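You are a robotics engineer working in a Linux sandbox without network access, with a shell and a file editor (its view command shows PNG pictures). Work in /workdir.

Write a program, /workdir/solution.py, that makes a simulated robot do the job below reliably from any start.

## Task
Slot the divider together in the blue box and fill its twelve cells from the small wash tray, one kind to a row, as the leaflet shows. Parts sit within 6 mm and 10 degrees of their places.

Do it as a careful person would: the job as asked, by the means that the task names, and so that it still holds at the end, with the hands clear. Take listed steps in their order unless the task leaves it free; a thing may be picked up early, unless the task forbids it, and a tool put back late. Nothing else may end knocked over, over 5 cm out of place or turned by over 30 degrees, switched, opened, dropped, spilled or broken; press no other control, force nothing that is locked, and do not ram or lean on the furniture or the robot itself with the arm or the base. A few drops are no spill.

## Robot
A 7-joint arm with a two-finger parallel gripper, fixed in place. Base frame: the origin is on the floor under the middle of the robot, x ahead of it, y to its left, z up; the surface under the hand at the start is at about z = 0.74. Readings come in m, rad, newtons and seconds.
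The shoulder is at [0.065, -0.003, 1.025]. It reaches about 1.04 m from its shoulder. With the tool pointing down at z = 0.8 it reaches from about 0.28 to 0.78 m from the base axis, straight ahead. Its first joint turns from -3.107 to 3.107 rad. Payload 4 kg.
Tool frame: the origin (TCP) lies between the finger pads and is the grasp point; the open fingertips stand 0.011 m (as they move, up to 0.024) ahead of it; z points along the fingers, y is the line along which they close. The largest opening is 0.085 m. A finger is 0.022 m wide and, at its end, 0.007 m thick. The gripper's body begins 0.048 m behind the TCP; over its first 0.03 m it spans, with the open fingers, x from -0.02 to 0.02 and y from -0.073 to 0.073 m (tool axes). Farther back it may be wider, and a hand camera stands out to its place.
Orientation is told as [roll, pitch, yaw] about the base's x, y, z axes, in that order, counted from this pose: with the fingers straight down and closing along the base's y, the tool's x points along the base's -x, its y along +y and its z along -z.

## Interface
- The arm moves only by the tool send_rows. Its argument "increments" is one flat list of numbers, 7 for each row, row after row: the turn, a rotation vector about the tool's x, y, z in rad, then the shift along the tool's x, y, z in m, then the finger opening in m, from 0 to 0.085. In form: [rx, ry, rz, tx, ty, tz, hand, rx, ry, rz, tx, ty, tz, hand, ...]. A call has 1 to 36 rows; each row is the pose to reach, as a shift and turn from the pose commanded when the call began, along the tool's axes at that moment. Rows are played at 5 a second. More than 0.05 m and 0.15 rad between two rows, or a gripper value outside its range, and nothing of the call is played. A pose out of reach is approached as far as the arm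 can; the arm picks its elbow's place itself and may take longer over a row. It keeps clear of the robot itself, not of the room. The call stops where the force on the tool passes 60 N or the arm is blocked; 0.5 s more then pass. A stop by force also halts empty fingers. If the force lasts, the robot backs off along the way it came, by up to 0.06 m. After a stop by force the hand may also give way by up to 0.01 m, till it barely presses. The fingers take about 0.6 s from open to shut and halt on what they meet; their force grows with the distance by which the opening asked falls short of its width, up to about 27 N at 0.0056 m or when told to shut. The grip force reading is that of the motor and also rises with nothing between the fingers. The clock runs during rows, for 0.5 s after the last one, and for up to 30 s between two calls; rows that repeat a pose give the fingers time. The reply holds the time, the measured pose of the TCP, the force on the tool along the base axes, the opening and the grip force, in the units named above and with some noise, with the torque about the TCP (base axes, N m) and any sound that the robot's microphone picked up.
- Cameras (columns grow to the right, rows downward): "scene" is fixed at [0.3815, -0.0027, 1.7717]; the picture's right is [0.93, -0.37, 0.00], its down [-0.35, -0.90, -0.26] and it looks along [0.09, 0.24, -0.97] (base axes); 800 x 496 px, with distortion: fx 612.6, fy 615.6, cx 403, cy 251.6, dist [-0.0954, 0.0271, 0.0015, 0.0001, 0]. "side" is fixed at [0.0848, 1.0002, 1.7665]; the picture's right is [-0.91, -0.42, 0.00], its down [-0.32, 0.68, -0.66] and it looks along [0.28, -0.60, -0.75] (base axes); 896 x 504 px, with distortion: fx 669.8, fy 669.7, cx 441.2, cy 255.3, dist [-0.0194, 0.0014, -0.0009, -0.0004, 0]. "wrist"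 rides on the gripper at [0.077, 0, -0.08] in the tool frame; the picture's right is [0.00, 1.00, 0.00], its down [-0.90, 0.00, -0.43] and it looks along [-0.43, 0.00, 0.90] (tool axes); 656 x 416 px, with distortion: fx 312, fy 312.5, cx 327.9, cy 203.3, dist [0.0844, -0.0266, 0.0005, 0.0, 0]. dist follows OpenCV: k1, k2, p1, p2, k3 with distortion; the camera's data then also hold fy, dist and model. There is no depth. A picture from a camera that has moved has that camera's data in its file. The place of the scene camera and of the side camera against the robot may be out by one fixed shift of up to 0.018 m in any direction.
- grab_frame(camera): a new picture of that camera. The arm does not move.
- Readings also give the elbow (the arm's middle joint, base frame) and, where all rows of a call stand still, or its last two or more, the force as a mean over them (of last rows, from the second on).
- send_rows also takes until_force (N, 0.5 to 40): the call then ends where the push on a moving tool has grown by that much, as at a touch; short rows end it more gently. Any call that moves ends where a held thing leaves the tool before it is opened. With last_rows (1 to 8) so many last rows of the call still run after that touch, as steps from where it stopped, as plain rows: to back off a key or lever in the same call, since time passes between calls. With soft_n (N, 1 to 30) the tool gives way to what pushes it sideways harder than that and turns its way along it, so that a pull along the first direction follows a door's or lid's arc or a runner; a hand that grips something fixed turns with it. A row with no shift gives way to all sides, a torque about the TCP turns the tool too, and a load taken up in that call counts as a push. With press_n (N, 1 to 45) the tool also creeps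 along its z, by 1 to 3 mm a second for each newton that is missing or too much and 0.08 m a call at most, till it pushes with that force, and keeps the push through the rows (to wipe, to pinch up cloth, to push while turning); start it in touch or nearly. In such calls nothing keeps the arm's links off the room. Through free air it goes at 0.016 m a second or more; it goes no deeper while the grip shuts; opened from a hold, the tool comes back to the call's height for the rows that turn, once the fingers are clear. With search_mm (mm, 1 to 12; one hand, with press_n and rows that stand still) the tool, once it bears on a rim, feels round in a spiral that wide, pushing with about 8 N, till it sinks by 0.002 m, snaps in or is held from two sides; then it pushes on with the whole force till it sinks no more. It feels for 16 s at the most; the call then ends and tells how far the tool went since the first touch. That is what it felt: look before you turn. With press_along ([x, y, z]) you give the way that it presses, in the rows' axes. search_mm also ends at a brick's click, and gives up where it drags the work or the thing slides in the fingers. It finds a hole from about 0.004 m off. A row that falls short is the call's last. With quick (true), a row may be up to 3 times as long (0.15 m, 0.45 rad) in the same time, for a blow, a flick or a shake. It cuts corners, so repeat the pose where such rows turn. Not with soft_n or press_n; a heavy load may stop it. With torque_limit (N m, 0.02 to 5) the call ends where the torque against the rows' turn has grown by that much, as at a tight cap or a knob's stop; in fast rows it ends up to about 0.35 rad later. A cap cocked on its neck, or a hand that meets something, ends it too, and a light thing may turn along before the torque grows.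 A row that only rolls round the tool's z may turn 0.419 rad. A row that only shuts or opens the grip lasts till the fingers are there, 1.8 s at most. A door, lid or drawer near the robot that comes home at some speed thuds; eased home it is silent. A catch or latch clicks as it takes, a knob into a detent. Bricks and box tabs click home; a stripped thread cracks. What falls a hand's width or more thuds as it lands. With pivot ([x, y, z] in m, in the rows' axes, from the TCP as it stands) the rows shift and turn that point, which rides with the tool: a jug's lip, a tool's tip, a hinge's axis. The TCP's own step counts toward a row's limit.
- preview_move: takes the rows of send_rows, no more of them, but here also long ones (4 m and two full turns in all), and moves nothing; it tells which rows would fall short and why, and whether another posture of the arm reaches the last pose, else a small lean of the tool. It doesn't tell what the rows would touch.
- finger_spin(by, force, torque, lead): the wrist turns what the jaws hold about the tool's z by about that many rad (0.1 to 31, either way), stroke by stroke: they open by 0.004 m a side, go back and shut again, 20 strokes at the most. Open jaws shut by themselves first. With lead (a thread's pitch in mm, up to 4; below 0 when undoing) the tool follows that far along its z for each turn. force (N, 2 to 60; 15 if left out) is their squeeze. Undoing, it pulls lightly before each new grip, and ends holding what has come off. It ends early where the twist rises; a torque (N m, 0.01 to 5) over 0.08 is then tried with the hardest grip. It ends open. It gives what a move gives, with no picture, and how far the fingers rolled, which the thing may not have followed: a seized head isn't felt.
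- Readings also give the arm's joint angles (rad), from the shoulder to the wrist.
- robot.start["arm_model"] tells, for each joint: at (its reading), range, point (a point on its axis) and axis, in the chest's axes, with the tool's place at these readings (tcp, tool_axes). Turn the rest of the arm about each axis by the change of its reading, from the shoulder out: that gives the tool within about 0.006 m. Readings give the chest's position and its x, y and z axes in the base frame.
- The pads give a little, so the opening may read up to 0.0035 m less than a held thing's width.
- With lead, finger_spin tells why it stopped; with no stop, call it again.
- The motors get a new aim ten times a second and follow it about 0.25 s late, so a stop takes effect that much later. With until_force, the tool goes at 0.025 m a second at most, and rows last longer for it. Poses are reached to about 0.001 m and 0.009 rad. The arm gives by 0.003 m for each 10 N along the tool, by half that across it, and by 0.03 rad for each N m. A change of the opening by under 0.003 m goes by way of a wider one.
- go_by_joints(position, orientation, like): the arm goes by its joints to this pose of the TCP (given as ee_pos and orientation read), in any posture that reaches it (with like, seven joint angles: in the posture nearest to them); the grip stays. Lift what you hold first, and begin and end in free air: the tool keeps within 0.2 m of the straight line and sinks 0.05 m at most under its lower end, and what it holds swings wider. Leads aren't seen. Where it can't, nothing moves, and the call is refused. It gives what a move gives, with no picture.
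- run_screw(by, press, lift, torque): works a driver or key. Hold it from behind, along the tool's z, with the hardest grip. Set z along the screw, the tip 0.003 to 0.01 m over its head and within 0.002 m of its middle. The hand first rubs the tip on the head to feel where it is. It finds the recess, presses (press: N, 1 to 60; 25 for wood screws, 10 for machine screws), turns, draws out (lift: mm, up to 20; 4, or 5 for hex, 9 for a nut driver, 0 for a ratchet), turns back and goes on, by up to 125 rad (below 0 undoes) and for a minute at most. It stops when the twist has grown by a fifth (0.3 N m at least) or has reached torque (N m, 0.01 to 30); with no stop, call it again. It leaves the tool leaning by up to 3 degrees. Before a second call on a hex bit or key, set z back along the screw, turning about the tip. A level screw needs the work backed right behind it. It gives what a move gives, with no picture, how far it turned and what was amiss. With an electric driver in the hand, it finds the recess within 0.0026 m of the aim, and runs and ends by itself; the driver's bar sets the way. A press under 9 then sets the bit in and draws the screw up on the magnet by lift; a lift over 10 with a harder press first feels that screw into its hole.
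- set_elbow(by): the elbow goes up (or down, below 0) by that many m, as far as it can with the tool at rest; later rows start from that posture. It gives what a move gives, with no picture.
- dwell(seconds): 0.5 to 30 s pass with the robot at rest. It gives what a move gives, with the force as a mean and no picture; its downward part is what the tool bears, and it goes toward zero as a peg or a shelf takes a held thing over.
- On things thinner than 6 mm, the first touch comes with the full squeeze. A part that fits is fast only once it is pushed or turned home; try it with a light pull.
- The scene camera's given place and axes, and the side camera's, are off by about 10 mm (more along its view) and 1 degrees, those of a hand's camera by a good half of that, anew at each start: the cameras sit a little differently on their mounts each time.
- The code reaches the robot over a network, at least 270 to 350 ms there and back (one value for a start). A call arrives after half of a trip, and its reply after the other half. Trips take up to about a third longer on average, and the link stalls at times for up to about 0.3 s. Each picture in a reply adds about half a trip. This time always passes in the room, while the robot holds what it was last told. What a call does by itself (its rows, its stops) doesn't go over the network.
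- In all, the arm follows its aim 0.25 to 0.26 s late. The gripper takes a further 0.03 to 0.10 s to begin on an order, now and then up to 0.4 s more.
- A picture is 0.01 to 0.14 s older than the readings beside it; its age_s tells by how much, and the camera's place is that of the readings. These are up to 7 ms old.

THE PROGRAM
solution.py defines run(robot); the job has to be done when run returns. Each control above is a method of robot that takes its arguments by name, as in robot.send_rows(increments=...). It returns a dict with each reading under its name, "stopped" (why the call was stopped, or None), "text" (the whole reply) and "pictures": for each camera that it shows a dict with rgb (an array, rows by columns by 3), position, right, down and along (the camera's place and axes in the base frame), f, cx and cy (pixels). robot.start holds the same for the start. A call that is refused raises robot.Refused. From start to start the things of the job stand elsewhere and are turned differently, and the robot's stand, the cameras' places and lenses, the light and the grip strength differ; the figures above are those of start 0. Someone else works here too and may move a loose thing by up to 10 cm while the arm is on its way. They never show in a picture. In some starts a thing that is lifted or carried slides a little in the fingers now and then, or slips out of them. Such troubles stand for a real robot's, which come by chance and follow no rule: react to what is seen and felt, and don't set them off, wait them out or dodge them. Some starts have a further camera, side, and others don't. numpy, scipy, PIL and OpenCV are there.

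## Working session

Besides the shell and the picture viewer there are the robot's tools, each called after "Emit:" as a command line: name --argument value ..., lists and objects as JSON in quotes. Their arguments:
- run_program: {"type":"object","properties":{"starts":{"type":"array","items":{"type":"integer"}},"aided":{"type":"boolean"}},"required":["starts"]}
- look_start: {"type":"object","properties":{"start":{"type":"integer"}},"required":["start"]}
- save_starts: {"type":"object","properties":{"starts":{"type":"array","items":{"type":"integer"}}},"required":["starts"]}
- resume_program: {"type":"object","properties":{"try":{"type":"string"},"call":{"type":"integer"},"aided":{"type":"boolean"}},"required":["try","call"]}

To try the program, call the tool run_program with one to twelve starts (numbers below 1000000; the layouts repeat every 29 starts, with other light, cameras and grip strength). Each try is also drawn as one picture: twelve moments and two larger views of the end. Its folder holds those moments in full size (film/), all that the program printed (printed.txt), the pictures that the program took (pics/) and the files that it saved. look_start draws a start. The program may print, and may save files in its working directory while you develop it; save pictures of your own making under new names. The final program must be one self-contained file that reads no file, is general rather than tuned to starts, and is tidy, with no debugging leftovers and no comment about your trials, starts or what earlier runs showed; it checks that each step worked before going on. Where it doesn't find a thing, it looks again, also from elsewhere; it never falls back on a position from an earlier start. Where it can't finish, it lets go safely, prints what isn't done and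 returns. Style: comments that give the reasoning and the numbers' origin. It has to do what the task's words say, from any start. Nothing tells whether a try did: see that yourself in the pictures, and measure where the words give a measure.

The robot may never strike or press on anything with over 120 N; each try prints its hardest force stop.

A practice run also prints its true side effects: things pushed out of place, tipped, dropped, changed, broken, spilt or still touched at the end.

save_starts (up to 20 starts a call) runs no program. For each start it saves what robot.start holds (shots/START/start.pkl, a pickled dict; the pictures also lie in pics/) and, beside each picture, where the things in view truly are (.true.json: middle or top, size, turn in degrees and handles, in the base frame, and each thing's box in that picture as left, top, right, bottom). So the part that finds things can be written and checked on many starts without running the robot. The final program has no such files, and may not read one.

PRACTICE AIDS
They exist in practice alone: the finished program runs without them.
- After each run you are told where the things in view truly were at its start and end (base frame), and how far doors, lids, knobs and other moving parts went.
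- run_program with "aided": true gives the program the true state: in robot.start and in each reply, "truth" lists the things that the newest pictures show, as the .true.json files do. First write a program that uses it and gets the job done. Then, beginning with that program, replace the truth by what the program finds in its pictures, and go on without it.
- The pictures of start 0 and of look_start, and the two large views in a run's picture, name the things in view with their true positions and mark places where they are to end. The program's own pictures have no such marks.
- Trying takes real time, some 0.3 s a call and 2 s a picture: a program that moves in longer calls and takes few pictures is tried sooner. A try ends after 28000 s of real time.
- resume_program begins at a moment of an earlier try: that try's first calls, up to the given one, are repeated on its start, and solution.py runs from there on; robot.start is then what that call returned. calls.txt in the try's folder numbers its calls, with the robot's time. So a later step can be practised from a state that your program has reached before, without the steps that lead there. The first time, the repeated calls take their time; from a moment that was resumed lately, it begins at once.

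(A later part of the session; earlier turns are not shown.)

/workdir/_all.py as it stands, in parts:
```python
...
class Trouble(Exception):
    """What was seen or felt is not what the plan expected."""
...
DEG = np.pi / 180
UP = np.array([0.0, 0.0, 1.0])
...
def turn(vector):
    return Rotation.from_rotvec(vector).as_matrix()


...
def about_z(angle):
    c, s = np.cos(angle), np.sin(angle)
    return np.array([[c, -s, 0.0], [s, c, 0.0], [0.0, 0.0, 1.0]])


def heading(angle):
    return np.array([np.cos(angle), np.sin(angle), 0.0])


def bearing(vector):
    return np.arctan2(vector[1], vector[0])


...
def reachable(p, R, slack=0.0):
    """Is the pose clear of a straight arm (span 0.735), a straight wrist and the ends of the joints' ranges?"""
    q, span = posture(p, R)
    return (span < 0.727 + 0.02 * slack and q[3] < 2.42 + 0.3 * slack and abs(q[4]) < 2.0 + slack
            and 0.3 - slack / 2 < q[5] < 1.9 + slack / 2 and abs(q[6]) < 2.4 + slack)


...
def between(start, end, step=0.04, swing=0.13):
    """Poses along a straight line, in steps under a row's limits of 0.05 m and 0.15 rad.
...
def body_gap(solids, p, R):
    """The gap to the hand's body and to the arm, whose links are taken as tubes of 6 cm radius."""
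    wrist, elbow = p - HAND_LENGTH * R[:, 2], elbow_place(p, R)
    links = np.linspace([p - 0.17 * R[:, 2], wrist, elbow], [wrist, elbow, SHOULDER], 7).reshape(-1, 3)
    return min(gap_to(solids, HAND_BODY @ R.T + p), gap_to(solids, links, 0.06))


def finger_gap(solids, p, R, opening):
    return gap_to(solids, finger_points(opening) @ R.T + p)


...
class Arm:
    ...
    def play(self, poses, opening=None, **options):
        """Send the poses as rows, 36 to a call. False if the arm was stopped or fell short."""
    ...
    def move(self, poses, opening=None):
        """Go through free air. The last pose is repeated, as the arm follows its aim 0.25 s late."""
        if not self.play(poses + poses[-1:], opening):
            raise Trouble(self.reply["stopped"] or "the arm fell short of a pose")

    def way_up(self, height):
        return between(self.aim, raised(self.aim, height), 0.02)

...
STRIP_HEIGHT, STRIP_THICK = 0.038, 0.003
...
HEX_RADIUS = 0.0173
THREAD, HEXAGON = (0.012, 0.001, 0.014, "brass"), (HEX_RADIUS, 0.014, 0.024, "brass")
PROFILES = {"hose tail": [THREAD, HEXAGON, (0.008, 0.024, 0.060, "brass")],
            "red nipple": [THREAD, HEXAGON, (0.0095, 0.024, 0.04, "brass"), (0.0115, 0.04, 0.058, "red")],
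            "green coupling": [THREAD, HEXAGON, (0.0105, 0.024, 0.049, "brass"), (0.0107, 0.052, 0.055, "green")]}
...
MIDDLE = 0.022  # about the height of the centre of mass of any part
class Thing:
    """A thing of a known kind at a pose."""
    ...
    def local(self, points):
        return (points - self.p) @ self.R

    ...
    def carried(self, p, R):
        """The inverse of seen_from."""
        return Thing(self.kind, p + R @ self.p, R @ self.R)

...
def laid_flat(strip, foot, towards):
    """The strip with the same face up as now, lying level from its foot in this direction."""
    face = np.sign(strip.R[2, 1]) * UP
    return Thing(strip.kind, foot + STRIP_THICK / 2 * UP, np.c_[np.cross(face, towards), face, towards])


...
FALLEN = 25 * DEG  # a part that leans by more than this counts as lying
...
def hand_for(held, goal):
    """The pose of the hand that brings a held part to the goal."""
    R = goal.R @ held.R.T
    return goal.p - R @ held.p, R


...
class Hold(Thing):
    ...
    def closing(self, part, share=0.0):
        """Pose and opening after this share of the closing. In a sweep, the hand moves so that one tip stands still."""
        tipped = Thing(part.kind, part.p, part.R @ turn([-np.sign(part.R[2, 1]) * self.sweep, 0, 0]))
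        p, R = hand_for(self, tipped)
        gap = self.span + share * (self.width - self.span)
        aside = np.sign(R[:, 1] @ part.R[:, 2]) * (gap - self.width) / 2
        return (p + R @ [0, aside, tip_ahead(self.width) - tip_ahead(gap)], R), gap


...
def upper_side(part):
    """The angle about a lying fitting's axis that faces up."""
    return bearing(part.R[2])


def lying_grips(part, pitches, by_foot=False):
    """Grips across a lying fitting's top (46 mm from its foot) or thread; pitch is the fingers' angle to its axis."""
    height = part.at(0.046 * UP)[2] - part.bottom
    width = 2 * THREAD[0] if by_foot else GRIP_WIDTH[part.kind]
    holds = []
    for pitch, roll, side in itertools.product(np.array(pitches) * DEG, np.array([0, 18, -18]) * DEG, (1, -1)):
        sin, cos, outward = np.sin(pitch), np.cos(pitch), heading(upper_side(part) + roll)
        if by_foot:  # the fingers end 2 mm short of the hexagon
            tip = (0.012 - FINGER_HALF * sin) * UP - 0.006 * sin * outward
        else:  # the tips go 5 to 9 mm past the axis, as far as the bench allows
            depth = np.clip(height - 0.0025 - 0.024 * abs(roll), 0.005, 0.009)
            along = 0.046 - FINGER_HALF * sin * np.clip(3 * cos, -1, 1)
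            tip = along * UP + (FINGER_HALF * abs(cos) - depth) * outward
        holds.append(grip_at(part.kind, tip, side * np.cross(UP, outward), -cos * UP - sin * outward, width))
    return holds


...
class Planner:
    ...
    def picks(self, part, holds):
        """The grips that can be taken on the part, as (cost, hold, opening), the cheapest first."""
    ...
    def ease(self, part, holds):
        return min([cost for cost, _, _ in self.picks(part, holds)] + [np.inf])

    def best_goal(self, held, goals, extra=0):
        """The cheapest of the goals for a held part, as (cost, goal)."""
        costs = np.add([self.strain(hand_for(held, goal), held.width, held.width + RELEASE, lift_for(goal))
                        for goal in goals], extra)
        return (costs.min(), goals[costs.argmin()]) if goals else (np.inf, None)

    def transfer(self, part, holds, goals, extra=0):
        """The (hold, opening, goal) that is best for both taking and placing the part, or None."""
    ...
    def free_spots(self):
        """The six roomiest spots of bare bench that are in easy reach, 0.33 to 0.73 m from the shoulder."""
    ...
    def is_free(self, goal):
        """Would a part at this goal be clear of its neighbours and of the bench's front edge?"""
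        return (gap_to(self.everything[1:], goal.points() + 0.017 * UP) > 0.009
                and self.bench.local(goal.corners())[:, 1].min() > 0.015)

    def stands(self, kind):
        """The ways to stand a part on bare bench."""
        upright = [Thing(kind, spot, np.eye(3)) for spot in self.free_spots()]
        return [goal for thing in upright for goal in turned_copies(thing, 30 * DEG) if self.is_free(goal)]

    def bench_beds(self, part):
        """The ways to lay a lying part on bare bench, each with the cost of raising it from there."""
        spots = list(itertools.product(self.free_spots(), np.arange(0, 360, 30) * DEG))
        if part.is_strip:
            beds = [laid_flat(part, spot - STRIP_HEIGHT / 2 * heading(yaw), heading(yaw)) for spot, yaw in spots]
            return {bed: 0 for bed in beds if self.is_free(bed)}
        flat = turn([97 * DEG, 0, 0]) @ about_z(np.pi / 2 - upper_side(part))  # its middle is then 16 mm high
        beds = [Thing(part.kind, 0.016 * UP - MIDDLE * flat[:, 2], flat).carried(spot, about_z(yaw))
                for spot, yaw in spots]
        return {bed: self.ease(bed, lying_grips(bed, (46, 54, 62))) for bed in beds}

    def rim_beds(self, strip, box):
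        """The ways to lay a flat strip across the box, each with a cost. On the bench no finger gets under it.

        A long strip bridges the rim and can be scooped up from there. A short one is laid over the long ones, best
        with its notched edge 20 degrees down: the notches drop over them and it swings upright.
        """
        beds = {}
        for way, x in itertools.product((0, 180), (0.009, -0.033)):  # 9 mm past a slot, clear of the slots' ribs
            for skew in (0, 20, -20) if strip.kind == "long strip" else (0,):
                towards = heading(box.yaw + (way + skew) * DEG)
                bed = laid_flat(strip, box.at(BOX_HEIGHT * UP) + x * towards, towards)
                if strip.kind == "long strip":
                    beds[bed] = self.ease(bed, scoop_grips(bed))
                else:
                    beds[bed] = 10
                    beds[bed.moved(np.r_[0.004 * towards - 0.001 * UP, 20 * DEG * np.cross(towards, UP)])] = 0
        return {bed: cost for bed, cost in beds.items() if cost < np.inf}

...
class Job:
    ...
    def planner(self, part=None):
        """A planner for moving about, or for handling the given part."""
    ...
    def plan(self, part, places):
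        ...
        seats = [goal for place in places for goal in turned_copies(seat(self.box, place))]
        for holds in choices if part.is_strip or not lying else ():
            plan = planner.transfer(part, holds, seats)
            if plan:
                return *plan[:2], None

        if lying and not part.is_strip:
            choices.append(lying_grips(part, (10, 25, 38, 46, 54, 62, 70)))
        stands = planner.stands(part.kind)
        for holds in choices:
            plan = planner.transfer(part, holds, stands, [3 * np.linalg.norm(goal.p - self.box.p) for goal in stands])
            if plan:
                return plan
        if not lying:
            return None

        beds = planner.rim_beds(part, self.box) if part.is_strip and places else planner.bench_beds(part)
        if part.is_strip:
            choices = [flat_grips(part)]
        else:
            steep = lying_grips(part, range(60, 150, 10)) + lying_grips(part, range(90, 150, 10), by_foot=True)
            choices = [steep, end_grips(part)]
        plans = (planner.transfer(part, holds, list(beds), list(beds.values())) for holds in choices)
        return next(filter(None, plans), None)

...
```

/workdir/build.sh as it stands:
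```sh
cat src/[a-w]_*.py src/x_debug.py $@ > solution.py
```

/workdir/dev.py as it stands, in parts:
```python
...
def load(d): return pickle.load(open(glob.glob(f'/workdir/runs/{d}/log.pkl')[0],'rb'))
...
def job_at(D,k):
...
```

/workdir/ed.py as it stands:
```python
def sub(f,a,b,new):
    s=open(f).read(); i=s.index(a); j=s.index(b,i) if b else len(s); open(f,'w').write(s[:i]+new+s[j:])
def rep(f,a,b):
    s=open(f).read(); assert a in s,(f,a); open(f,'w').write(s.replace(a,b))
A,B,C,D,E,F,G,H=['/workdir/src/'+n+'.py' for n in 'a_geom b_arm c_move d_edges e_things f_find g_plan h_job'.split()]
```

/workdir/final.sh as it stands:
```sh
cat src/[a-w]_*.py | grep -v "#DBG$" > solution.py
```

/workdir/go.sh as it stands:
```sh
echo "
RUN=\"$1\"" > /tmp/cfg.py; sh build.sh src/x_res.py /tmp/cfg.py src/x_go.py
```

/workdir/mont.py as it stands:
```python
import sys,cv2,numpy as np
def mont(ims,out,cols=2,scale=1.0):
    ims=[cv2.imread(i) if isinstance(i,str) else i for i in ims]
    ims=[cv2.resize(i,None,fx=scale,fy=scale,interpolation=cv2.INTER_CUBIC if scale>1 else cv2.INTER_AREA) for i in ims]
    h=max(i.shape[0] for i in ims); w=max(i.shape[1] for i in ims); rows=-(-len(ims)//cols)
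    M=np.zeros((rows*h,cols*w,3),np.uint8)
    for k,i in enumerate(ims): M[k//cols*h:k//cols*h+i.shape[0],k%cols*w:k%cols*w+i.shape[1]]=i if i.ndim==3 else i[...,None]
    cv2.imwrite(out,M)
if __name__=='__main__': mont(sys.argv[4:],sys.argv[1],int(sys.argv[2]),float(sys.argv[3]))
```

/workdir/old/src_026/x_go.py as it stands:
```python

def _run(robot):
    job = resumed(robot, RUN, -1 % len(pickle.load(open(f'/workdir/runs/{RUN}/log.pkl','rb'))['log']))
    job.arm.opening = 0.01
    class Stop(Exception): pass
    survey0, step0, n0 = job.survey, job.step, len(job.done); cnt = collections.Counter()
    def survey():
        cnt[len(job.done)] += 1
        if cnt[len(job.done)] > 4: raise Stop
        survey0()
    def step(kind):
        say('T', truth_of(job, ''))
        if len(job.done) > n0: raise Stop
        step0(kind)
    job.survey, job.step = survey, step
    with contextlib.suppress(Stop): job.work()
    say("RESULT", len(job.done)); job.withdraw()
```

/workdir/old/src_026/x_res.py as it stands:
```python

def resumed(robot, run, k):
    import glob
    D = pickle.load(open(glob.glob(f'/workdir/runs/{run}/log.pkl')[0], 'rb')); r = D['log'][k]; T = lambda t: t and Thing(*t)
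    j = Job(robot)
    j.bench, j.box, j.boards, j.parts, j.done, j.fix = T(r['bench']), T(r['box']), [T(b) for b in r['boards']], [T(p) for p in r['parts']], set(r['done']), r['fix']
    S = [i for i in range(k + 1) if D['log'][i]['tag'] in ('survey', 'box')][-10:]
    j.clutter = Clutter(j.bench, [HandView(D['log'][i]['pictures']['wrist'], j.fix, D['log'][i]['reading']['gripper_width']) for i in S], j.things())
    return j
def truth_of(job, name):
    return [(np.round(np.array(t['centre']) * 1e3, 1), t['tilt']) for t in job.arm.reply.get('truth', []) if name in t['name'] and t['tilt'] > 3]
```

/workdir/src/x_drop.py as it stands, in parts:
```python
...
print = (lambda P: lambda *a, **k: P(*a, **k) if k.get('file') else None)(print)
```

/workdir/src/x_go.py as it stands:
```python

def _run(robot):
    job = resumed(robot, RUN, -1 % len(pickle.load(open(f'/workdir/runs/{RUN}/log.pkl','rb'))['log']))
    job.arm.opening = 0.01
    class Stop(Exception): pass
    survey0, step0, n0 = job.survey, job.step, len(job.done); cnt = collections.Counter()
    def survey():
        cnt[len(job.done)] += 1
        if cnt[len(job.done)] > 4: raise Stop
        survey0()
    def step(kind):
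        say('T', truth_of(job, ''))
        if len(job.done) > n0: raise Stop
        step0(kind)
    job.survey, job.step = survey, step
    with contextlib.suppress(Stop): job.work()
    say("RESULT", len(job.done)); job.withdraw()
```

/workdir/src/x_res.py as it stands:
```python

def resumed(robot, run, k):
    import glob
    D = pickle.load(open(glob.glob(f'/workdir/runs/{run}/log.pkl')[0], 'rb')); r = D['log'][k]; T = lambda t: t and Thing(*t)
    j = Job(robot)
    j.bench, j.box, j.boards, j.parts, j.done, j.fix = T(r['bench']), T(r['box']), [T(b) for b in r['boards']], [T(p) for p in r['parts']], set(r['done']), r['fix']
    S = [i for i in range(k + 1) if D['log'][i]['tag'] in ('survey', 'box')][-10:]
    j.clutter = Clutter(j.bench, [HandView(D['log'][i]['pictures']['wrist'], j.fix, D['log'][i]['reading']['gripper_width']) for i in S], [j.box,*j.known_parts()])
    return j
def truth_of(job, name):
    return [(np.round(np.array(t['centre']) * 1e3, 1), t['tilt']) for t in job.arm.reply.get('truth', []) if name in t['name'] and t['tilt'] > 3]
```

```bash
cd /workdir && cat > /tmp/p1.py <<'EOF'
from ed import *
sub(C,'        if not self.play(poses + poses[-1:], opening):','    def way_up','''        arrived = self.play(poses + poses[-1:], opening)
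        if not self.reply["stopped"] and 0.004 < np.linalg.norm(self.p - poses[-1][0]) < 0.02:
            self.aim = (self.p, self.aim[1])  # the arm's small errors have added up: make them good
            arrived = self.play(between(self.aim, poses[-1]))
        if not arrived:
            raise Trouble(self.reply["stopped"] or "the arm fell short of a pose")

''')
sub(G,'        flat = turn([97 * DEG','    def rim_beds','''        # A fitting rests on its hexagon, with its middle 16 mm high, and on the rim of its top.
        radius, _, length, _ = PROFILES[part.kind][-1]
        lean = np.arctan2(length - HEXAGON[2], radius - HEX_RADIUS * np.cos(30 * DEG))
        R = turn([lean, 0, 0]) @ about_z(np.pi / 2 - upper_side(part))
        lying = Thing(part.kind, 0.016 * UP - MIDDLE * R[:, 2], R)
        stands = self.stands(part.kind)
        raising = [held for held in lying_grips(lying, (46, 54, 62)) if self.best_goal(held, stands)[0] < np.inf]
        beds = [lying.carried(spot, about_z(yaw)) for spot, yaw in spots]
        return {bed: self.ease(bed, raising) for bed in beds}

''')
rep(H,'''        plans = (planner.transfer(part, holds, list(beds), list(beds.values())) for holds in choices)
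''','''        # The longer there is no headway, the more chance has a say, so that no useless move is repeated.
        costs = np.add(list(beds.values()), self.random.uniform(0, self.effort, len(beds)))
        plans = (planner.transfer(part, holds, list(beds), costs) for holds in choices)
''')
EOF
./py /tmp/p1.py; cat > /tmp/t.py <<'EOF'
from dev import *
D=load('027_start31'); I=[k for k,r in enumerate(D['log']) if r['tag']=='inspect']
k=I[32]+1; j=job_at(D,k); j.bumps=[]; j.effort=0; j.random=np.random.default_rng(0)
part=[p for p in j.parts if p.lean>1][0]; pl=j.planner(part); S=pl.stands(part.kind)
print(D['log'][k]['tag'],part.lean/DEG,part.middle,upper_side(part)/DEG)
P=pl.picks(part,lying_grips(part,(10,25,38,46,50,54,58,62))); print([(round(c,1).item(),round(np.arccos(-h.R[2,2])/DEG),round(pl.best_goal(h,S)[0],1).item()) for c,h,o in P])
for p in (46,50,54,56,58,60,62): print(p,[round(pl.best_goal(h,S)[0],1).item() for h in lying_grips(part,[p])],[round(1e3*body_gap(pl.everything,*h.closing(part)[0])) for h in lying_grips(part,[p])],[round(1e3*finger_gap(pl.solids,*h.closing(part)[0],.025),1).item() for h in lying_grips(part,[p])],[int(reachable(*h.closing(part)[0])) for h in lying_grips(part,[p])])
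t=time.time(); B=pl.bench_beds(part); print(np.sort(list(B.values()))[:20],time.time()-t)
EOF
./py /tmp/t.py
```

```text
above 100.51436899240247 [0.27 0.44 0.76] 122.57148714855738
[(4.3, 62, inf), (7.0, 58, inf)]
46 [3.7, 2.5, 3.6, 2.9, 3.6, 2.8] [-12, 3, -11, 0, -9, -3] [2.0, 2.0, 0.0, 0.0, 0.7, 0.7] [1, 0, 1, 1, 1, 0]
50 [4.9, 3.7, 4.8, 3.7, 4.8, 3.7] [-10, 9, -13, 0, 0, 5] [2.9, 2.9, 0.0, 0.0, 0.7, 0.7] [1, 0, 1, 1, 1, 0]
54 [8.6, 7.0, 8.5, 5.1, 8.5, 6.4] [-1, 14, -5, 0, 6, 13] [2.9, 2.9, 0.0, 0.0, 0.7, 0.7] [1, 0, 1, 1, 1, 0]
56 [inf, inf, inf, 6.6, inf, 11.3] [4, 16, 0, 0, 10, 17] [2.9, 2.9, 0.0, 0.0, 0.7, 0.7] [1, 0, 1, 1, 1, 0]
58 [inf, inf, inf, 9.6, inf, inf] [8, 18, 0, 0, 14, 21] [2.9, 2.9, 0.0, 0.0, 0.8, 0.8] [1, 0, 1, 1, 1, 0]
60 [inf, inf, inf, inf, inf, inf] [13, 19, 0, 0, 19, 26] [2.9, 2.9, 0.0, 0.0, 0.8, 0.8] [1, 0, 1, 1, 1, 0]
62 [inf, inf, inf, inf, inf, inf] [18, 21, 1, 1, 23, 30] [3.0, 3.0, 0.5, 0.5, 0.8, 0.8] [1, 0, 1, 1, 1, 0]
[10.8  10.95 12.06 13.45 14.45 15.02   inf   inf   inf   inf   inf   inf   inf   inf   inf   inf   inf   inf   inf   inf] 2.587724208831787
```

```bash
cd /workdir && sh go.sh 027_start31; grep -n "pic 176 \|pic 175 " -B2 runs/027_start31/out.txt | cut -c1-60; grep -n "pic 172 " -B2 runs/027_start31/out.txt | cut -c1-60; tail -1 runs/027_start31/calls.txt
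```

```text
849-   plan pitch -100 0.044 via (array([-0.54,  0.12,  0.02
850-   play 23  t 1413.3 err [ 0.89 -0.99  0.05] [ 3.94 -3.1
851:   pic 175 above
--
869-== hose tail [0.29 0.44 0.76] 97
870-   play 8  t 1444.8 err [-1.25 -0.48  0.89] [ 3.82  4.29
871:   pic 176 inspect
841-== hose tail [0.29 0.44 0.76] 97
842-   play 8  t 1383.0 err [0.65 0.52 0.89] [ 3.57 -3.51  2
843:   pic 172 inspect
1518 3375.7 s send_rows
```

Emit:
resume_program --try "027_start31" --call 1518 --aided true

```text
start 31: the program ran to its end; ended at 5310 s after 784 calls; force stops 0; side effects: dv nipple on the floor; picture: runs/028_start31/film.png
truly, at the start (base frame, m): blue divider box middle [0.47, 0.443, 0.763], turned -43.0 degrees; long divider strip middle [0.293, 0.636, 0.771], turned -55.0 degrees; long divider strip middle [0.261, 0.615, 0.771], turned -55.0 degrees; short divider strip middle [0.23, 0.593, 0.771], turned -55.0 degrees; short divider strip middle [0.199, 0.571, 0.771], turned -55.0 degrees; short divider strip middle [0.168, 0.549, 0.771], turned -55.0 degrees; brass hose tail middle [0.418, 0.343, 0.77], turned 160.0 degrees; brass hose tail middle [0.52, 0.088, 0.77], turned -82.0 degrees; brass hose tail middle [0.776, 0.278, 0.77], turned -96.0 degrees; brass hose tail middle [0.477, 0.228, 0.776], turned 164.0 degrees; red capped nipple middle [0.362, 0.265, 0.769], turned -20.0 degrees; red capped nipple middle [0.629, 0.304, 0.775], turned 150.0 degrees; red capped nipple middle [0.563, 0.05, 0.769], turned -127.0 degrees; red capped nipple middle [0.634, 0.098, 0.769], turned 113.0 degrees; green collared coupling middle [0.752, 0.412, 0.768], turned -47.0 degrees; green collared coupling middle [0.591, 0.342, 0.774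], turned 160.0 degrees
truly, at the end (base frame, m): blue divider box middle [0.469, 0.441, 0.763], turned -43.0 degrees; long divider strip middle [0.455, 0.425, 0.765], turned -43.0 degrees; long divider strip middle [0.483, 0.456, 0.765], turned -43.0 degrees; short divider strip middle [0.438, 0.469, 0.765], turned -133.0 degrees; short divider strip middle [0.5, 0.412, 0.765], turned -133.0 degrees; short divider strip middle [0.469, 0.44, 0.765], turned -133.0 degrees; brass hose tail middle [0.452, 0.514, 0.776], turned -164.0 degrees; brass hose tail middle [0.512, 0.457, 0.776], turned -44.0 degrees; brass hose tail middle [0.546, 0.429, 0.776], turned -103.0 degrees; brass hose tail middle [0.225, 0.426, 0.753], turned 55.0 degrees; red capped nipple middle [0.484, 0.426, 0.775], turned -43.0 degrees; red capped nipple middle [0.695, 0.406, 0.754], turned 32.0 degrees; red capped nipple middle [0.764, 0.254, 0.014], turned 76.0 degrees; red capped nipple middle [0.453, 0.456, 0.775], turned -43.0 degrees; green collared coupling middle [0.398, 0.577, 0.768], turned -120.0 degrees; green collared coupling middle [0.592, 0.341, 0.774], turned 161.0 degrees
no red nipple can be taken; looking again
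a red nipple is missing; looking again
no red nipple can be taken; looking again
no red nipple can be taken; looking again
```

```bash
cd /workdir && grep "plan\|inspect \[" runs/028_start31/out.txt | sed 's/T\[.*//; s/array//' | paste - - | cut -c1-150 | head -12;  cat > /tmp/t.py <<'EOF'
from dev import *
D=load('028_start31'); I=[k for k,r in enumerate(D['log']) if r['tag']=='above']
for k in I[1:5]:
    j=job_at(D,k); j.bumps=[]; j.effort=0; j.random=np.random.default_rng(0)
    part=[p for p in j.parts if p.lean>1 and p.kind=='hose tail'][0]; pl=j.planner(part); S=pl.stands(part.kind)
    B=pl.bench_beds(part); b=min(B,key=B.get)
    print(j.bench.local(part.middle)*1e3,round((bearing(part.R[:,2])-j.bench.yaw)/DEG),'bed',j.bench.local(b.middle)*1e3,round((bearing(b.R[:,2])-j.bench.yaw)/DEG),np.sort(list(B.values()))[:8])
    for q in (part,b):
      p=54;H=lying_grips(q,[p]); print('   ',[round(pl.best_goal(h,S)[0],1).item() for h in H],[round(1e3*body_gap(pl.everything,*h.closing(q)[0])) for h in H],[round(1e3*finger_gap(pl.solids,*h.closing(q)[0],.025),1).item() for h in H],[int(reachable(*h.closing(q)[0])) for h in H])
EOF
./py /tmp/t.py
```

```text
   inspect [0.29 0.44 0.76] 100.5 0.918 0.551 	   plan pitch -110 0.044 via (([-0.42,  0.12,  0.02]), 101)
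   inspect [0.37 0.35 0.76] 100.796 0.826 0.573 	   plan pitch -100 0.044 via (([-0.42,  0.12,  0.02]), 101)
   inspect [0.37 0.35 0.76] 100.705 0.827 0.56 	   plan pitch -100 0.044 via (([-0.54,  0.13,  0.02]), 101)
   inspect [0.3  0.45 0.76] 99.864 0.76 0.591 	   plan pitch -100 0.044 via (([-0.54,  0.13,  0.02]), 101)
   inspect [0.3  0.45 0.76] 100.08 0.797 0.61 	   plan pitch -100 0.044 via (([-0.54,  0.13,  0.02]), 101)
   inspect [0.3  0.45 0.76] 99.911 0.756 0.602 	   plan pitch -100 0.044 via (([-0.37,  0.09,  0.02]), 101)
   inspect [0.39 0.3  0.76] 101.226 0.82 0.547 	   plan pitch -110 0.044 via (([-0.37,  0.09,  0.02]), 101)
   inspect [0.4  0.3  0.76] 100.736 0.829 0.571 	   plan pitch -100 0.044 via (([-0.42,  0.12,  0.02]), 101)
   inspect [0.37 0.35 0.76] 100.488 0.806 0.576 	   plan pitch -100 0.044 via (([-0.42,  0.12,  0.02]), 101)
   inspect [0.37 0.35 0.76] 100.547 0.811 0.592 	   plan pitch -100 0.044 via (([-0.61,  0.06,  0.02]), 101)
   inspect [0.2  0.44 0.76] 100.312 0.836 0.772 	   plan pitch -100 0.044 via (([-0.54,  0.13,  0.02]), 101)
   inspect [0.3  0.45 0.76] 100.303 0.778 0.614 	   plan pitch -100 0.044 via (([-0.54,  0.13,  0.02]), 101)
[-444.22  112.57   15.14] 194 bed [-388.   88.   16.] -45 [ 8.99 10.71 15.49   inf   inf   inf   inf   inf]
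    [8.6, 7.3, 8.5, 7.0, 8.6, 7.2] [-2, 0, -6, 0, -6, -1] [2.9, 2.9, 0.3, 0.3, -7.6, -7.6] [1, 0, 1, 1, 1, 0]
    [8.6, 7.3, 8.5, 7.0, 8.6, 7.2] [6, 14, 14, 33, 0, 0] [3.8, 3.8, 1.1, 1.1, 0.0, 0.0] [1, 0, 0, 0, 1, 0]
[-446.13  110.26   15.17] 195 bed [-388.   88.   16.] -45 [ 9.   10.73 15.49   inf   inf   inf   inf   inf]
    [8.6, 7.3, 8.5, 7.0, 8.6, 7.2] [-1, 0, -6, 0, -6, -1] [2.9, 2.9, 0.4, 0.4, -8.6, -8.6] [1, 0, 1, 1, 1, 0]
    [8.6, 7.3, 8.5, 7.0, 8.6, 7.2] [6, 14, 14, 33, 0, 0] [3.7, 3.7, 1.1, 1.1, 0.0, 0.0] [1, 0, 0, 0, 1, 0]
[-548.63  111.04   15.21] -106 bed [-388.   88.   16.] -45 [ 9.01 10.74 11.36 12.05 12.72   inf   inf   inf]
    [8.6, 7.1, 8.7, 7.0, 8.6, 7.1] [11, 11, 10, 10, -2, -2] [2.9, 2.9, 0.7, 0.7, 0.7, 0.7] [0, 0, 1, 0, 0, 0]
    [8.6, 7.1, 8.7, 7.0, 8.6, 7.1] [6, 14, 14, 33, 0, 0] [3.7, 3.7, 1.1, 1.1, 0.0, 0.0] [1, 0, 0, 0, 1, 0]
[-548.6   110.4    15.15] -105 bed [-388.   88.   16.] -45 [ 8.99 10.72 11.36 12.05 12.72   inf   inf   inf]
    [8.6, 7.1, 8.7, 7.0, 8.7, 7.1] [10, 10, 13, 13, -2, -2] [2.9, 2.9, 0.6, 0.6, 0.6, 0.6] [0, 0, 1, 0, 0, 0]
    [8.6, 7.1, 8.7, 7.0, 8.7, 7.1] [6, 14, 14, 33, 0, 0] [3.8, 3.8, 1.1, 1.1, 0.0, 0.0] [1, 0, 0, 0, 1, 0]
```

```bash
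cd /workdir && cat > /tmp/p1.py <<'EOF'
from ed import *
sub(G,'    def stands(self, kind):','    def rim_beds','''    def on_free_spots(self, thing):
        """Copies of a thing that rests on the origin, on every free spot and turned every way."""
        return [thing.carried(spot, about_z(yaw * DEG)) for spot in self.free_spots() for yaw in range(0, 360, 30)]

    def stands(self, part):
        """The ways to stand a part on bare bench.

        A fitting topples only past 28 degrees (foot radius 12 mm, mass 22 mm up). So one that is being raised may
        be let go at 15 degrees, which spares the hand that much lean.
        """
        goals = self.on_free_spots(Thing(part.kind, np.zeros(3), np.eye(3)))
        if part.lean > FALLEN and not part.is_strip:
            goals += self.on_free_spots(tipped(part, 15 * DEG))
        return [goal for goal in goals if self.is_free(goal)]

    def bench_beds(self, part):
        """The ways to lay a lying part on bare bench, each with the cost of raising it from there."""
        if part.is_strip:
            beds = self.on_free_spots(laid_flat(part, -STRIP_HEIGHT / 2 * heading(0), heading(0)))
            return {bed: 0 for bed in beds if self.is_free(bed)}
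        radius, _, length, _ = PROFILES[part.kind][-1]  # it rests on a flat of its hexagon and on the rim of its top
        lying = tipped(part, np.arctan2(length - HEXAGON[2], radius - HEX_RADIUS * np.cos(30 * DEG)))
        stands = self.stands(part)
        raising = [held for held in lying_grips(lying, (46, 54, 62)) if self.best_goal(held, stands)[0] < np.inf]
        return {bed: self.ease(bed, raising) for bed in self.on_free_spots(lying)}

''')
rep(G,'def lying_grips(','''def tipped(part, lean):
    """A lying fitting with the same side up as now, leaning by so much and resting on the origin."""
    R = turn([lean, 0, 0]) @ about_z(np.pi / 2 - upper_side(part))
    centred = Thing(part.kind, -MIDDLE * R[:, 2], R)
    return centred.carried(-centred.bottom * UP, np.eye(3))


def lying_grips(''')
rep(G,"""        tipped = Thing(part.kind, part.p, part.R @ turn([-np.sign(part.R[2, 1]) * self.sweep, 0, 0]))
        p, R = hand_for(self, tipped)""","""        swung = Thing(part.kind, part.p, part.R @ turn([-np.sign(part.R[2, 1]) * self.sweep, 0, 0]))
        p, R = hand_for(self, swung)""")
rep(H,"""        stands = planner.stands(part.kind)
        for holds in choices:
            plan = planner.transfer(part, holds, stands, [3 * np.linalg.norm(goal.p - self.box.p) for goal in stands])
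""","""        stands = planner.stands(part)
        costs = [3 * np.linalg.norm(goal.p - self.box.p) + 10 * goal.lean for goal in stands]
        for holds in choices:
            plan = planner.transfer(part, holds, stands, costs)
""")
EOF
./py /tmp/p1.py; sed -i 's/> 4: raise Stop/> 2: raise Stop/; s/if len(job.done) > n0: raise Stop/if len(job.done) > n0 or job.effort > 6: raise Stop/' src/x_go.py; sh go.sh 027_start31; ./py -c "import solution"
```

```text
(no output)
```

Emit:
resume_program --try "027_start31" --call 1518 --aided true

```text
start 31: the program ran to its end; ended at 3578 s after 91 calls; force stops 0; side effects: dv nipple on the floor; picture: runs/029_start31/film.png
truly, at the start (base frame, m): blue divider box middle [0.47, 0.443, 0.763], turned -43.0 degrees; long divider strip middle [0.293, 0.636, 0.771], turned -55.0 degrees; long divider strip middle [0.261, 0.615, 0.771], turned -55.0 degrees; short divider strip middle [0.23, 0.593, 0.771], turned -55.0 degrees; short divider strip middle [0.199, 0.571, 0.771], turned -55.0 degrees; short divider strip middle [0.168, 0.549, 0.771], turned -55.0 degrees; brass hose tail middle [0.418, 0.343, 0.77], turned 160.0 degrees; brass hose tail middle [0.52, 0.088, 0.77], turned -82.0 degrees; brass hose tail middle [0.776, 0.278, 0.77], turned -96.0 degrees; brass hose tail middle [0.477, 0.228, 0.776], turned 164.0 degrees; red capped nipple middle [0.362, 0.265, 0.769], turned -20.0 degrees; red capped nipple middle [0.629, 0.304, 0.775], turned 150.0 degrees; red capped nipple middle [0.563, 0.05, 0.769], turned -127.0 degrees; red capped nipple middle [0.634, 0.098, 0.769], turned 113.0 degrees; green collared coupling middle [0.752, 0.412, 0.768], turned -47.0 degrees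; green collared coupling middle [0.591, 0.342, 0.774], turned 160.0 degrees
truly, at the end (base frame, m): blue divider box middle [0.469, 0.441, 0.763], turned -43.0 degrees; long divider strip middle [0.455, 0.425, 0.765], turned -43.0 degrees; long divider strip middle [0.483, 0.455, 0.765], turned -43.0 degrees; short divider strip middle [0.438, 0.469, 0.765], turned -133.0 degrees; short divider strip middle [0.499, 0.412, 0.765], turned -133.0 degrees; short divider strip middle [0.469, 0.44, 0.765], turned -133.0 degrees; brass hose tail middle [0.452, 0.514, 0.776], turned -164.0 degrees; brass hose tail middle [0.512, 0.457, 0.776], turned -44.0 degrees; brass hose tail middle [0.546, 0.429, 0.776], turned -103.0 degrees; brass hose tail middle [0.481, 0.484, 0.776], turned 77.0 degrees; red capped nipple middle [0.484, 0.426, 0.775], turned -43.0 degrees; red capped nipple middle [0.695, 0.406, 0.754], turned 32.0 degrees; red capped nipple middle [0.453, 0.456, 0.775], turned -43.0 degrees; green collared coupling middle [0.398, 0.577, 0.768], turned -120.0 degrees; green collared coupling middle [0.592, 0.341, 0.774], turned 161.0 degrees; green collared coupling middle [0.273, 0.335, 0.768], turned -173.0 degrees
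```

```bash
cd /workdir && grep -A100 "^== " runs/029_start31/out.txt | grep -v "pic\|  box\|play" | cut -c1-150 | head -24
```

```text
== hose tail [0.29 0.44 0.76] 102
   inspect [0.29 0.44 0.76] 100.581 0.919 0.59 T[ 0.4 -0.1  0.9] 0.5 tilt 100
   plan pitch 62 0.036 via (array([-0.57,  0.17,  0.  ]), 15)
   above [-0.02 -0.12 -0.59] -0.255 0.871 0.839 T[ 1.  -0.   0.9] 0.3 tilt 100
T [(array([695., 406., 754.]), 95)]
== hose tail [0.31 0.5  0.74] 15
   inspect [0.31 0.49 0.74] 0.0 0.802 0.667 T[-0.3 -0.1 -0.5] -0.2 tilt 0
   plan pitch 12 0.036 via None
   above [-0.51 -0.29  0.  ] -0.738 0.875 0.77 T[-0.   0.4 -0.5] -0.9 tilt 0
   hold [0. 0. 0.] 0.597 T[-0.1  0.1  0.6] -0.3 tilt 0 T[-0.1  0.1  0.6] -0.3 tilt 0
   seated? ('hose tail', -0.021, 0.042, 0) [ 0.37 -1.72  0.  ] 0.742 1.0 T[ 0.3 -0.2  0. ] 0.6 tilt 0
T [(array([695., 406., 754.]), 95)]
RESULT 11
cpu 29.16
```

```bash
cd /workdir && sh final.sh && ./py lint.py | grep -v " top$"; ls runs/026_start9 runs/026_start9/film; ls runs/026_start9/pics | tail -4; df -h . | tail -1
```

```text
unused ['run', 'brass', '_']
self attrs undefined {'mean'}
long [] words []
runs/026_start9:
calls.txt
film
film.png
log.pkl
out.txt
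pics
printed.txt
solution.py

runs/026_start9/film:
00_0s.png
01_48s.png
02_88s.png
03_129s.png
04_205s.png
05_285s.png
06_395s.png
07_550s.png
08_771s.png
09_901s.png
10_1067s.png
11_1211s.png
647_wrist.json
647_wrist.png
649_wrist.json
649_wrist.png
/dev/vda        252G   12G   70G  15% /
```

Emit:
run_program --starts '[1001,1004,1007,1010,1013,1016]'

```text
start 1001: the program ran to its end; ended at 840 s after 416 calls; force stops 0; side effects: none; picture: runs/030_start1001/film.png
truly, at the start (base frame, m): blue divider box middle [0.454, 0.352, 0.763], turned 30.0 degrees; long divider strip middle [0.301, 0.501, 0.771], turned -48.0 degrees; long divider strip middle [0.273, 0.475, 0.771], turned -48.0 degrees; short divider strip middle [0.245, 0.45, 0.771], turned -48.0 degrees; short divider strip middle [0.217, 0.424, 0.771], turned -48.0 degrees; short divider strip middle [0.189, 0.398, 0.771], turned -48.0 degrees; brass hose tail middle [0.356, 0.196, 0.77], turned -156.0 degrees; brass hose tail middle [0.608, -0.05, 0.77], turned -80.0 degrees; brass hose tail middle [0.665, 0.122, 0.776], turned 141.0 degrees; brass hose tail middle [0.433, 0.117, 0.77], turned -95.0 degrees; red capped nipple middle [0.843, 0.155, 0.769], turned 36.0 degrees; red capped nipple middle [0.506, 0.201, 0.769], turned -136.0 degrees; red capped nipple middle [0.341, 0.268, 0.769], turned -40.0 degrees; red capped nipple middle [0.74, 0.064, 0.769], turned 167.0 degrees; green collared coupling middle [0.627, 0.083, 0.774], turned -176.0 degrees; green collared coupling middle [0.495, 0.053, 0.768], turned -101.0 degrees
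truly, at the end (base frame, m): blue divider box middle [0.453, 0.352, 0.763], turned 30.0 degrees; long divider strip middle [0.443, 0.37, 0.765], turned -150.0 degrees; long divider strip middle [0.464, 0.334, 0.765], turned -150.0 degrees; short divider strip middle [0.49, 0.372, 0.765], turned -60.0 degrees; short divider strip middle [0.453, 0.351, 0.765], turned -60.0 degrees; short divider strip middle [0.417, 0.33, 0.765], turned -60.0 degrees; brass hose tail middle [0.414, 0.378, 0.776], turned -90.0 degrees; brass hose tail middle [0.376, 0.358, 0.776], turned 150.0 degrees; brass hose tail middle [0.487, 0.42, 0.776], turned 150.0 degrees; brass hose tail middle [0.451, 0.399, 0.776], turned -90.0 degrees; red capped nipple middle [0.508, 0.384, 0.775], turned -150.0 degrees; red capped nipple middle [0.472, 0.362, 0.775], turned -91.0 degrees; red capped nipple middle [0.434, 0.341, 0.775], turned -29.0 degrees; red capped nipple middle [0.397, 0.318, 0.775], turned 30.0 degrees; green collared coupling middle [0.496, 0.326, 0.774], turned -151.0 degrees; green collared coupling middle [0.421, 0.284, 0.774], turned -32.0 degrees
The divider and all twelve fittings were seen in their places.

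start 1004: the program ran to its end; ended at 1086 s after 534 calls; force stops 0; side effects: none; picture: runs/030_start1004/film.png
truly, at the start (base frame, m): blue divider box middle [0.53, 0.274, 0.763], turned -147.0 degrees; long divider strip middle [0.364, 0.481, 0.771], turned -48.0 degrees; long divider strip middle [0.336, 0.456, 0.771], turned -48.0 degrees; short divider strip middle [0.308, 0.43, 0.771], turned -48.0 degrees; short divider strip middle [0.28, 0.405, 0.771], turned -48.0 degrees; short divider strip middle [0.252, 0.379, 0.771], turned -48.0 degrees; brass hose tail middle [0.754, -0.009, 0.77], turned -162.0 degrees; brass hose tail middle [0.351, 0.265, 0.77], turned 87.0 degrees; brass hose tail middle [0.7, 0.086, 0.776], turned 141.0 degrees; brass hose tail middle [0.342, 0.178, 0.77], turned -165.0 degrees; red capped nipple middle [0.405, 0.144, 0.769], turned -38.0 degrees; red capped nipple middle [0.7, 0.163, 0.775], turned 150.0 degrees; red capped nipple middle [0.77, 0.072, 0.769], turned 13.0 degrees; red capped nipple middle [0.465, 0.102, 0.769], turned 52.0 degrees; green collared coupling middle [0.895, 0.173, 0.768], turned 125.0 degrees; green collared coupling middle [0.8, 0.213, 0.768], turned -101.0 degrees
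truly, at the end (base frame, m): blue divider box middle [0.53, 0.274, 0.763], turned -147.0 degrees; long divider strip middle [0.541, 0.256, 0.765], turned -147.0 degrees; long divider strip middle [0.519, 0.292, 0.765], turned -147.0 degrees; short divider strip middle [0.566, 0.297, 0.765], turned 123.0 degrees; short divider strip middle [0.53, 0.274, 0.765], turned 123.0 degrees; short divider strip middle [0.495, 0.251, 0.765], turned 123.0 degrees; brass hose tail middle [0.57, 0.25, 0.776], turned 157.0 degrees; brass hose tail middle [0.536, 0.227, 0.776], turned 93.0 degrees; brass hose tail middle [0.605, 0.273, 0.776], turned 153.0 degrees; brass hose tail middle [0.5, 0.204, 0.776], turned -147.0 degrees; red capped nipple middle [0.547, 0.284, 0.775], turned -21.0 degrees; red capped nipple middle [0.475, 0.239, 0.775], turned 155.0 degrees; red capped nipple middle [0.582, 0.307, 0.775], turned 34.0 degrees; red capped nipple middle [0.511, 0.261, 0.775], turned 93.0 degrees; green collared coupling middle [0.524, 0.321, 0.774], turned 93.0 degrees; green collared coupling middle [0.56, 0.344, 0.774], turned -87.0 degrees
a green coupling slipped from the fingers; looking again
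The divider and all twelve fittings were seen in their places.

start 1007: the program ran to its end; ended at 1250 s after 652 calls; force stops 0; side effects: none; picture: runs/030_start1007/film.png
truly, at the start (base frame, m): blue divider box middle [0.432, 0.483, 0.763], turned 150.0 degrees; long divider strip middle [0.326, 0.649, 0.771], turned -68.0 degrees; long divider strip middle [0.291, 0.635, 0.771], turned -68.0 degrees; short divider strip middle [0.256, 0.621, 0.771], turned -68.0 degrees; short divider strip middle [0.22, 0.607, 0.771], turned -68.0 degrees; short divider strip middle [0.185, 0.593, 0.771], turned -68.0 degrees; brass hose tail middle [0.359, 0.348, 0.77], turned 38.0 degrees; brass hose tail middle [0.317, 0.388, 0.77], turned -51.0 degrees; brass hose tail middle [0.665, 0.263, 0.776], turned 141.0 degrees; brass hose tail middle [0.686, 0.2, 0.77], turned 137.0 degrees; red capped nipple middle [0.424, 0.24, 0.769], turned 44.0 degrees; red capped nipple middle [0.828, 0.318, 0.769], turned -173.0 degrees; red capped nipple middle [0.481, 0.208, 0.769], turned -46.0 degrees; red capped nipple middle [0.778, 0.386, 0.769], turned 162.0 degrees; green collared coupling middle [0.745, 0.173, 0.768], turned -135.0 degrees; green collared coupling middle [0.627, 0.378, 0.774], turned 160.0 degrees
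truly, at the end (base frame, m): blue divider box middle [0.43, 0.483, 0.763], turned 150.0 degrees; long divider strip middle [0.441, 0.502, 0.765], turned 150.0 degrees; long divider strip middle [0.42, 0.465, 0.765], turned 150.0 degrees; short divider strip middle [0.467, 0.463, 0.765], turned -120.0 degrees; short divider strip middle [0.43, 0.483, 0.765], turned -120.0 degrees; short divider strip middle [0.394, 0.504, 0.765], turned -120.0 degrees; brass hose tail middle [0.469, 0.509, 0.776], turned 31.0 degrees; brass hose tail middle [0.432, 0.53, 0.776], turned -30.0 degrees; brass hose tail middle [0.506, 0.489, 0.776], turned 150.0 degrees; brass hose tail middle [0.397, 0.552, 0.776], turned -151.0 degrees; red capped nipple middle [0.412, 0.494, 0.775], turned 89.0 degrees; red capped nipple middle [0.375, 0.514, 0.775], turned 151.0 degrees; red capped nipple middle [0.449, 0.472, 0.775], turned -30.0 degrees; red capped nipple middle [0.486, 0.451, 0.775], turned 150.0 degrees; green collared coupling middle [0.355, 0.479, 0.774], turned -90.0 degrees; green collared coupling middle [0.463, 0.416, 0.774], turned 150.0 degrees
the pictures of the box disagree; looking again
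the pictures of the box disagree; looking again
the pictures of the box disagree; looking again
the pictures of the box disagree; looking again
the pictures of the box disagree; looking again
the pictures of the box disagree; looking again
the pictures of the box disagree; looking again
the pictures of the box disagree; looking again
The divider and all twelve fittings were seen in their places.

start 1010: the program ran to its end; ended at 899 s after 444 calls; force stops 0; side effects: none; picture: runs/030_start1010/film.png
truly, at the start (base frame, m): blue divider box middle [0.526, 0.374, 0.763], turned -39.0 degrees; long divider strip middle [0.392, 0.554, 0.771], turned -36.0 degrees; long divider strip middle [0.37, 0.523, 0.771], turned -36.0 degrees; short divider strip middle [0.348, 0.492, 0.771], turned -36.0 degrees; short divider strip middle [0.325, 0.461, 0.771], turned -36.0 degrees; short divider strip middle [0.303, 0.431, 0.771], turned -36.0 degrees; brass hose tail middle [0.612, -0.007, 0.77], turned 135.0 degrees; brass hose tail middle [0.436, 0.218, 0.77], turned -25.0 degrees; brass hose tail middle [0.874, 0.174, 0.77], turned 9.0 degrees; brass hose tail middle [0.384, 0.335, 0.77], turned 116.0 degrees; red capped nipple middle [0.544, 0.051, 0.769], turned 46.0 degrees; red capped nipple middle [0.503, 0.239, 0.769], turned -52.0 degrees; red capped nipple middle [0.659, 0.198, 0.775], turned 146.0 degrees; red capped nipple middle [0.823, 0.331, 0.769], turned 22.0 degrees; green collared coupling middle [0.502, 0.099, 0.768], turned -57.0 degrees; green collared coupling middle [0.697, 0.236, 0.774], turned 160.0 degrees
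truly, at the end (base frame, m): blue divider box middle [0.527, 0.376, 0.763], turned -39.0 degrees; long divider strip middle [0.54, 0.393, 0.765], turned 141.0 degrees; long divider strip middle [0.514, 0.36, 0.765], turned 141.0 degrees; short divider strip middle [0.56, 0.35, 0.765], turned -129.0 degrees; short divider strip middle [0.526, 0.376, 0.765], turned -129.0 degrees; short divider strip middle [0.494, 0.403, 0.765], turned -129.0 degrees; brass hose tail middle [0.568, 0.397, 0.776], turned -159.0 degrees; brass hose tail middle [0.537, 0.421, 0.776], turned 22.0 degrees; brass hose tail middle [0.505, 0.448, 0.776], turned 81.0 degrees; brass hose tail middle [0.601, 0.37, 0.776], turned 80.0 degrees; red capped nipple middle [0.542, 0.363, 0.775], turned 82.0 degrees; red capped nipple middle [0.509, 0.389, 0.775], turned -38.0 degrees; red capped nipple middle [0.574, 0.337, 0.775], turned 142.0 degrees; red capped nipple middle [0.477, 0.416, 0.775], turned -100.0 degrees; green collared coupling middle [0.484, 0.357, 0.774], turned -39.0 degrees; green collared coupling middle [0.517, 0.33, 0.774], turned -159.0 degrees
The divider and all twelve fittings were seen in their places.

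start 1013: the program ran to its end; ended at 787 s after 394 calls; force stops 0; side effects: none; picture: runs/030_start1013/film.png
truly, at the start (base frame, m): blue divider box middle [0.448, 0.393, 0.763], turned -46.0 degrees; long divider strip middle [0.311, 0.581, 0.771], turned -41.0 degrees; long divider strip middle [0.286, 0.552, 0.771], turned -41.0 degrees; short divider strip middle [0.261, 0.524, 0.771], turned -41.0 degrees; short divider strip middle [0.237, 0.495, 0.771], turned -41.0 degrees; short divider strip middle [0.212, 0.466, 0.771], turned -41.0 degrees; brass hose tail middle [0.591, 0.195, 0.776], turned 161.0 degrees; brass hose tail middle [0.264, 0.335, 0.77], turned 169.0 degrees; brass hose tail middle [0.632, 0.005, 0.77], turned -14.0 degrees; brass hose tail middle [0.399, 0.243, 0.77], turned -48.0 degrees; red capped nipple middle [0.341, 0.311, 0.769], turned -69.0 degrees; red capped nipple middle [0.715, 0.282, 0.769], turned -58.0 degrees; red capped nipple middle [0.519, 0.282, 0.769], turned 9.0 degrees; red capped nipple middle [0.788, 0.167, 0.769], turned -49.0 degrees; green collared coupling middle [0.694, 0.115, 0.768], turned -105.0 degrees; green collared coupling middle [0.789, 0.33, 0.768], turned 105.0 degrees
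truly, at the end (base frame, m): blue divider box middle [0.449, 0.392, 0.763], turned -46.0 degrees; long divider strip middle [0.464, 0.406, 0.765], turned -46.0 degrees; long divider strip middle [0.434, 0.377, 0.765], turned -46.0 degrees; short divider strip middle [0.478, 0.361, 0.765], turned -136.0 degrees; short divider strip middle [0.42, 0.422, 0.765], turned -136.0 degrees; short divider strip middle [0.448, 0.391, 0.765], turned -136.0 degrees; brass hose tail middle [0.435, 0.467, 0.776], turned -166.0 degrees; brass hose tail middle [0.492, 0.405, 0.776], turned -165.0 degrees; brass hose tail middle [0.522, 0.375, 0.776], turned 135.0 degrees; brass hose tail middle [0.464, 0.435, 0.776], turned 14.0 degrees; red capped nipple middle [0.435, 0.406, 0.775], turned -47.0 degrees; red capped nipple middle [0.492, 0.346, 0.775], turned -104.0 degrees; red capped nipple middle [0.463, 0.376, 0.775], turned 13.0 degrees; red capped nipple middle [0.407, 0.436, 0.775], turned -45.0 degrees; green collared coupling middle [0.463, 0.316, 0.774], turned -166.0 degrees; green collared coupling middle [0.376, 0.408, 0.774], turned 73.0 degrees
The divider and all twelve fittings were seen in their places.

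start 1016: the program ran to its end; ended at 1465 s after 712 calls; force stops 0; side effects: none; picture: runs/030_start1016/film.png
truly, at the start (base frame, m): blue divider box middle [0.453, 0.478, 0.763], turned 44.0 degrees; long divider strip middle [0.393, 0.641, 0.771], turned -66.0 degrees; long divider strip middle [0.359, 0.626, 0.771], turned -66.0 degrees; short divider strip middle [0.324, 0.61, 0.771], turned -66.0 degrees; short divider strip middle [0.289, 0.595, 0.771], turned -66.0 degrees; short divider strip middle [0.254, 0.579, 0.771], turned -66.0 degrees; brass hose tail middle [0.761, 0.184, 0.77], turned 17.0 degrees; brass hose tail middle [0.538, 0.378, 0.77], turned 16.0 degrees; brass hose tail middle [0.474, 0.257, 0.77], turned -62.0 degrees; brass hose tail middle [0.888, 0.277, 0.77], turned 83.0 degrees; red capped nipple middle [0.705, 0.122, 0.769], turned -127.0 degrees; red capped nipple middle [0.581, 0.156, 0.769], turned 110.0 degrees; red capped nipple middle [0.538, 0.196, 0.769], turned 18.0 degrees; red capped nipple middle [0.852, 0.371, 0.769], turned 54.0 degrees; green collared coupling middle [0.697, 0.225, 0.774], turned -176.0 degrees; green collared coupling middle [0.604, 0.425, 0.768], turned -78.0 degrees
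truly, at the end (base frame, m): blue divider box middle [0.453, 0.477, 0.763], turned 44.0 degrees; long divider strip middle [0.438, 0.492, 0.765], turned -136.0 degrees; long divider strip middle [0.468, 0.462, 0.765], turned -136.0 degrees; short divider strip middle [0.483, 0.506, 0.765], turned -46.0 degrees; short divider strip middle [0.453, 0.476, 0.765], turned -46.0 degrees; short divider strip middle [0.423, 0.447, 0.765], turned -46.0 degrees; brass hose tail middle [0.38, 0.464, 0.776], turned -16.0 degrees; brass hose tail middle [0.409, 0.493, 0.776], turned -16.0 degrees; brass hose tail middle [0.468, 0.551, 0.776], turned -16.0 degrees; brass hose tail middle [0.439, 0.521, 0.776], turned -132.0 degrees; red capped nipple middle [0.408, 0.432, 0.775], turned 104.0 degrees; red capped nipple middle [0.438, 0.461, 0.775], turned 164.0 degrees; red capped nipple middle [0.467, 0.49, 0.775], turned 44.0 degrees; red capped nipple middle [0.497, 0.522, 0.775], turned 44.0 degrees; green collared coupling middle [0.528, 0.491, 0.774], turned 165.0 degrees; green collared coupling middle [0.497, 0.462, 0.774], turned -135.0 degrees
the pictures of the box disagree; looking again
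the pictures of the box disagree; looking again
a hose tail slipped from the fingers; looking again
a red nipple slipped from the fingers; looking again
a green coupling slipped from the fingers; looking again
The divider and all twelve fittings were seen in their places.
```

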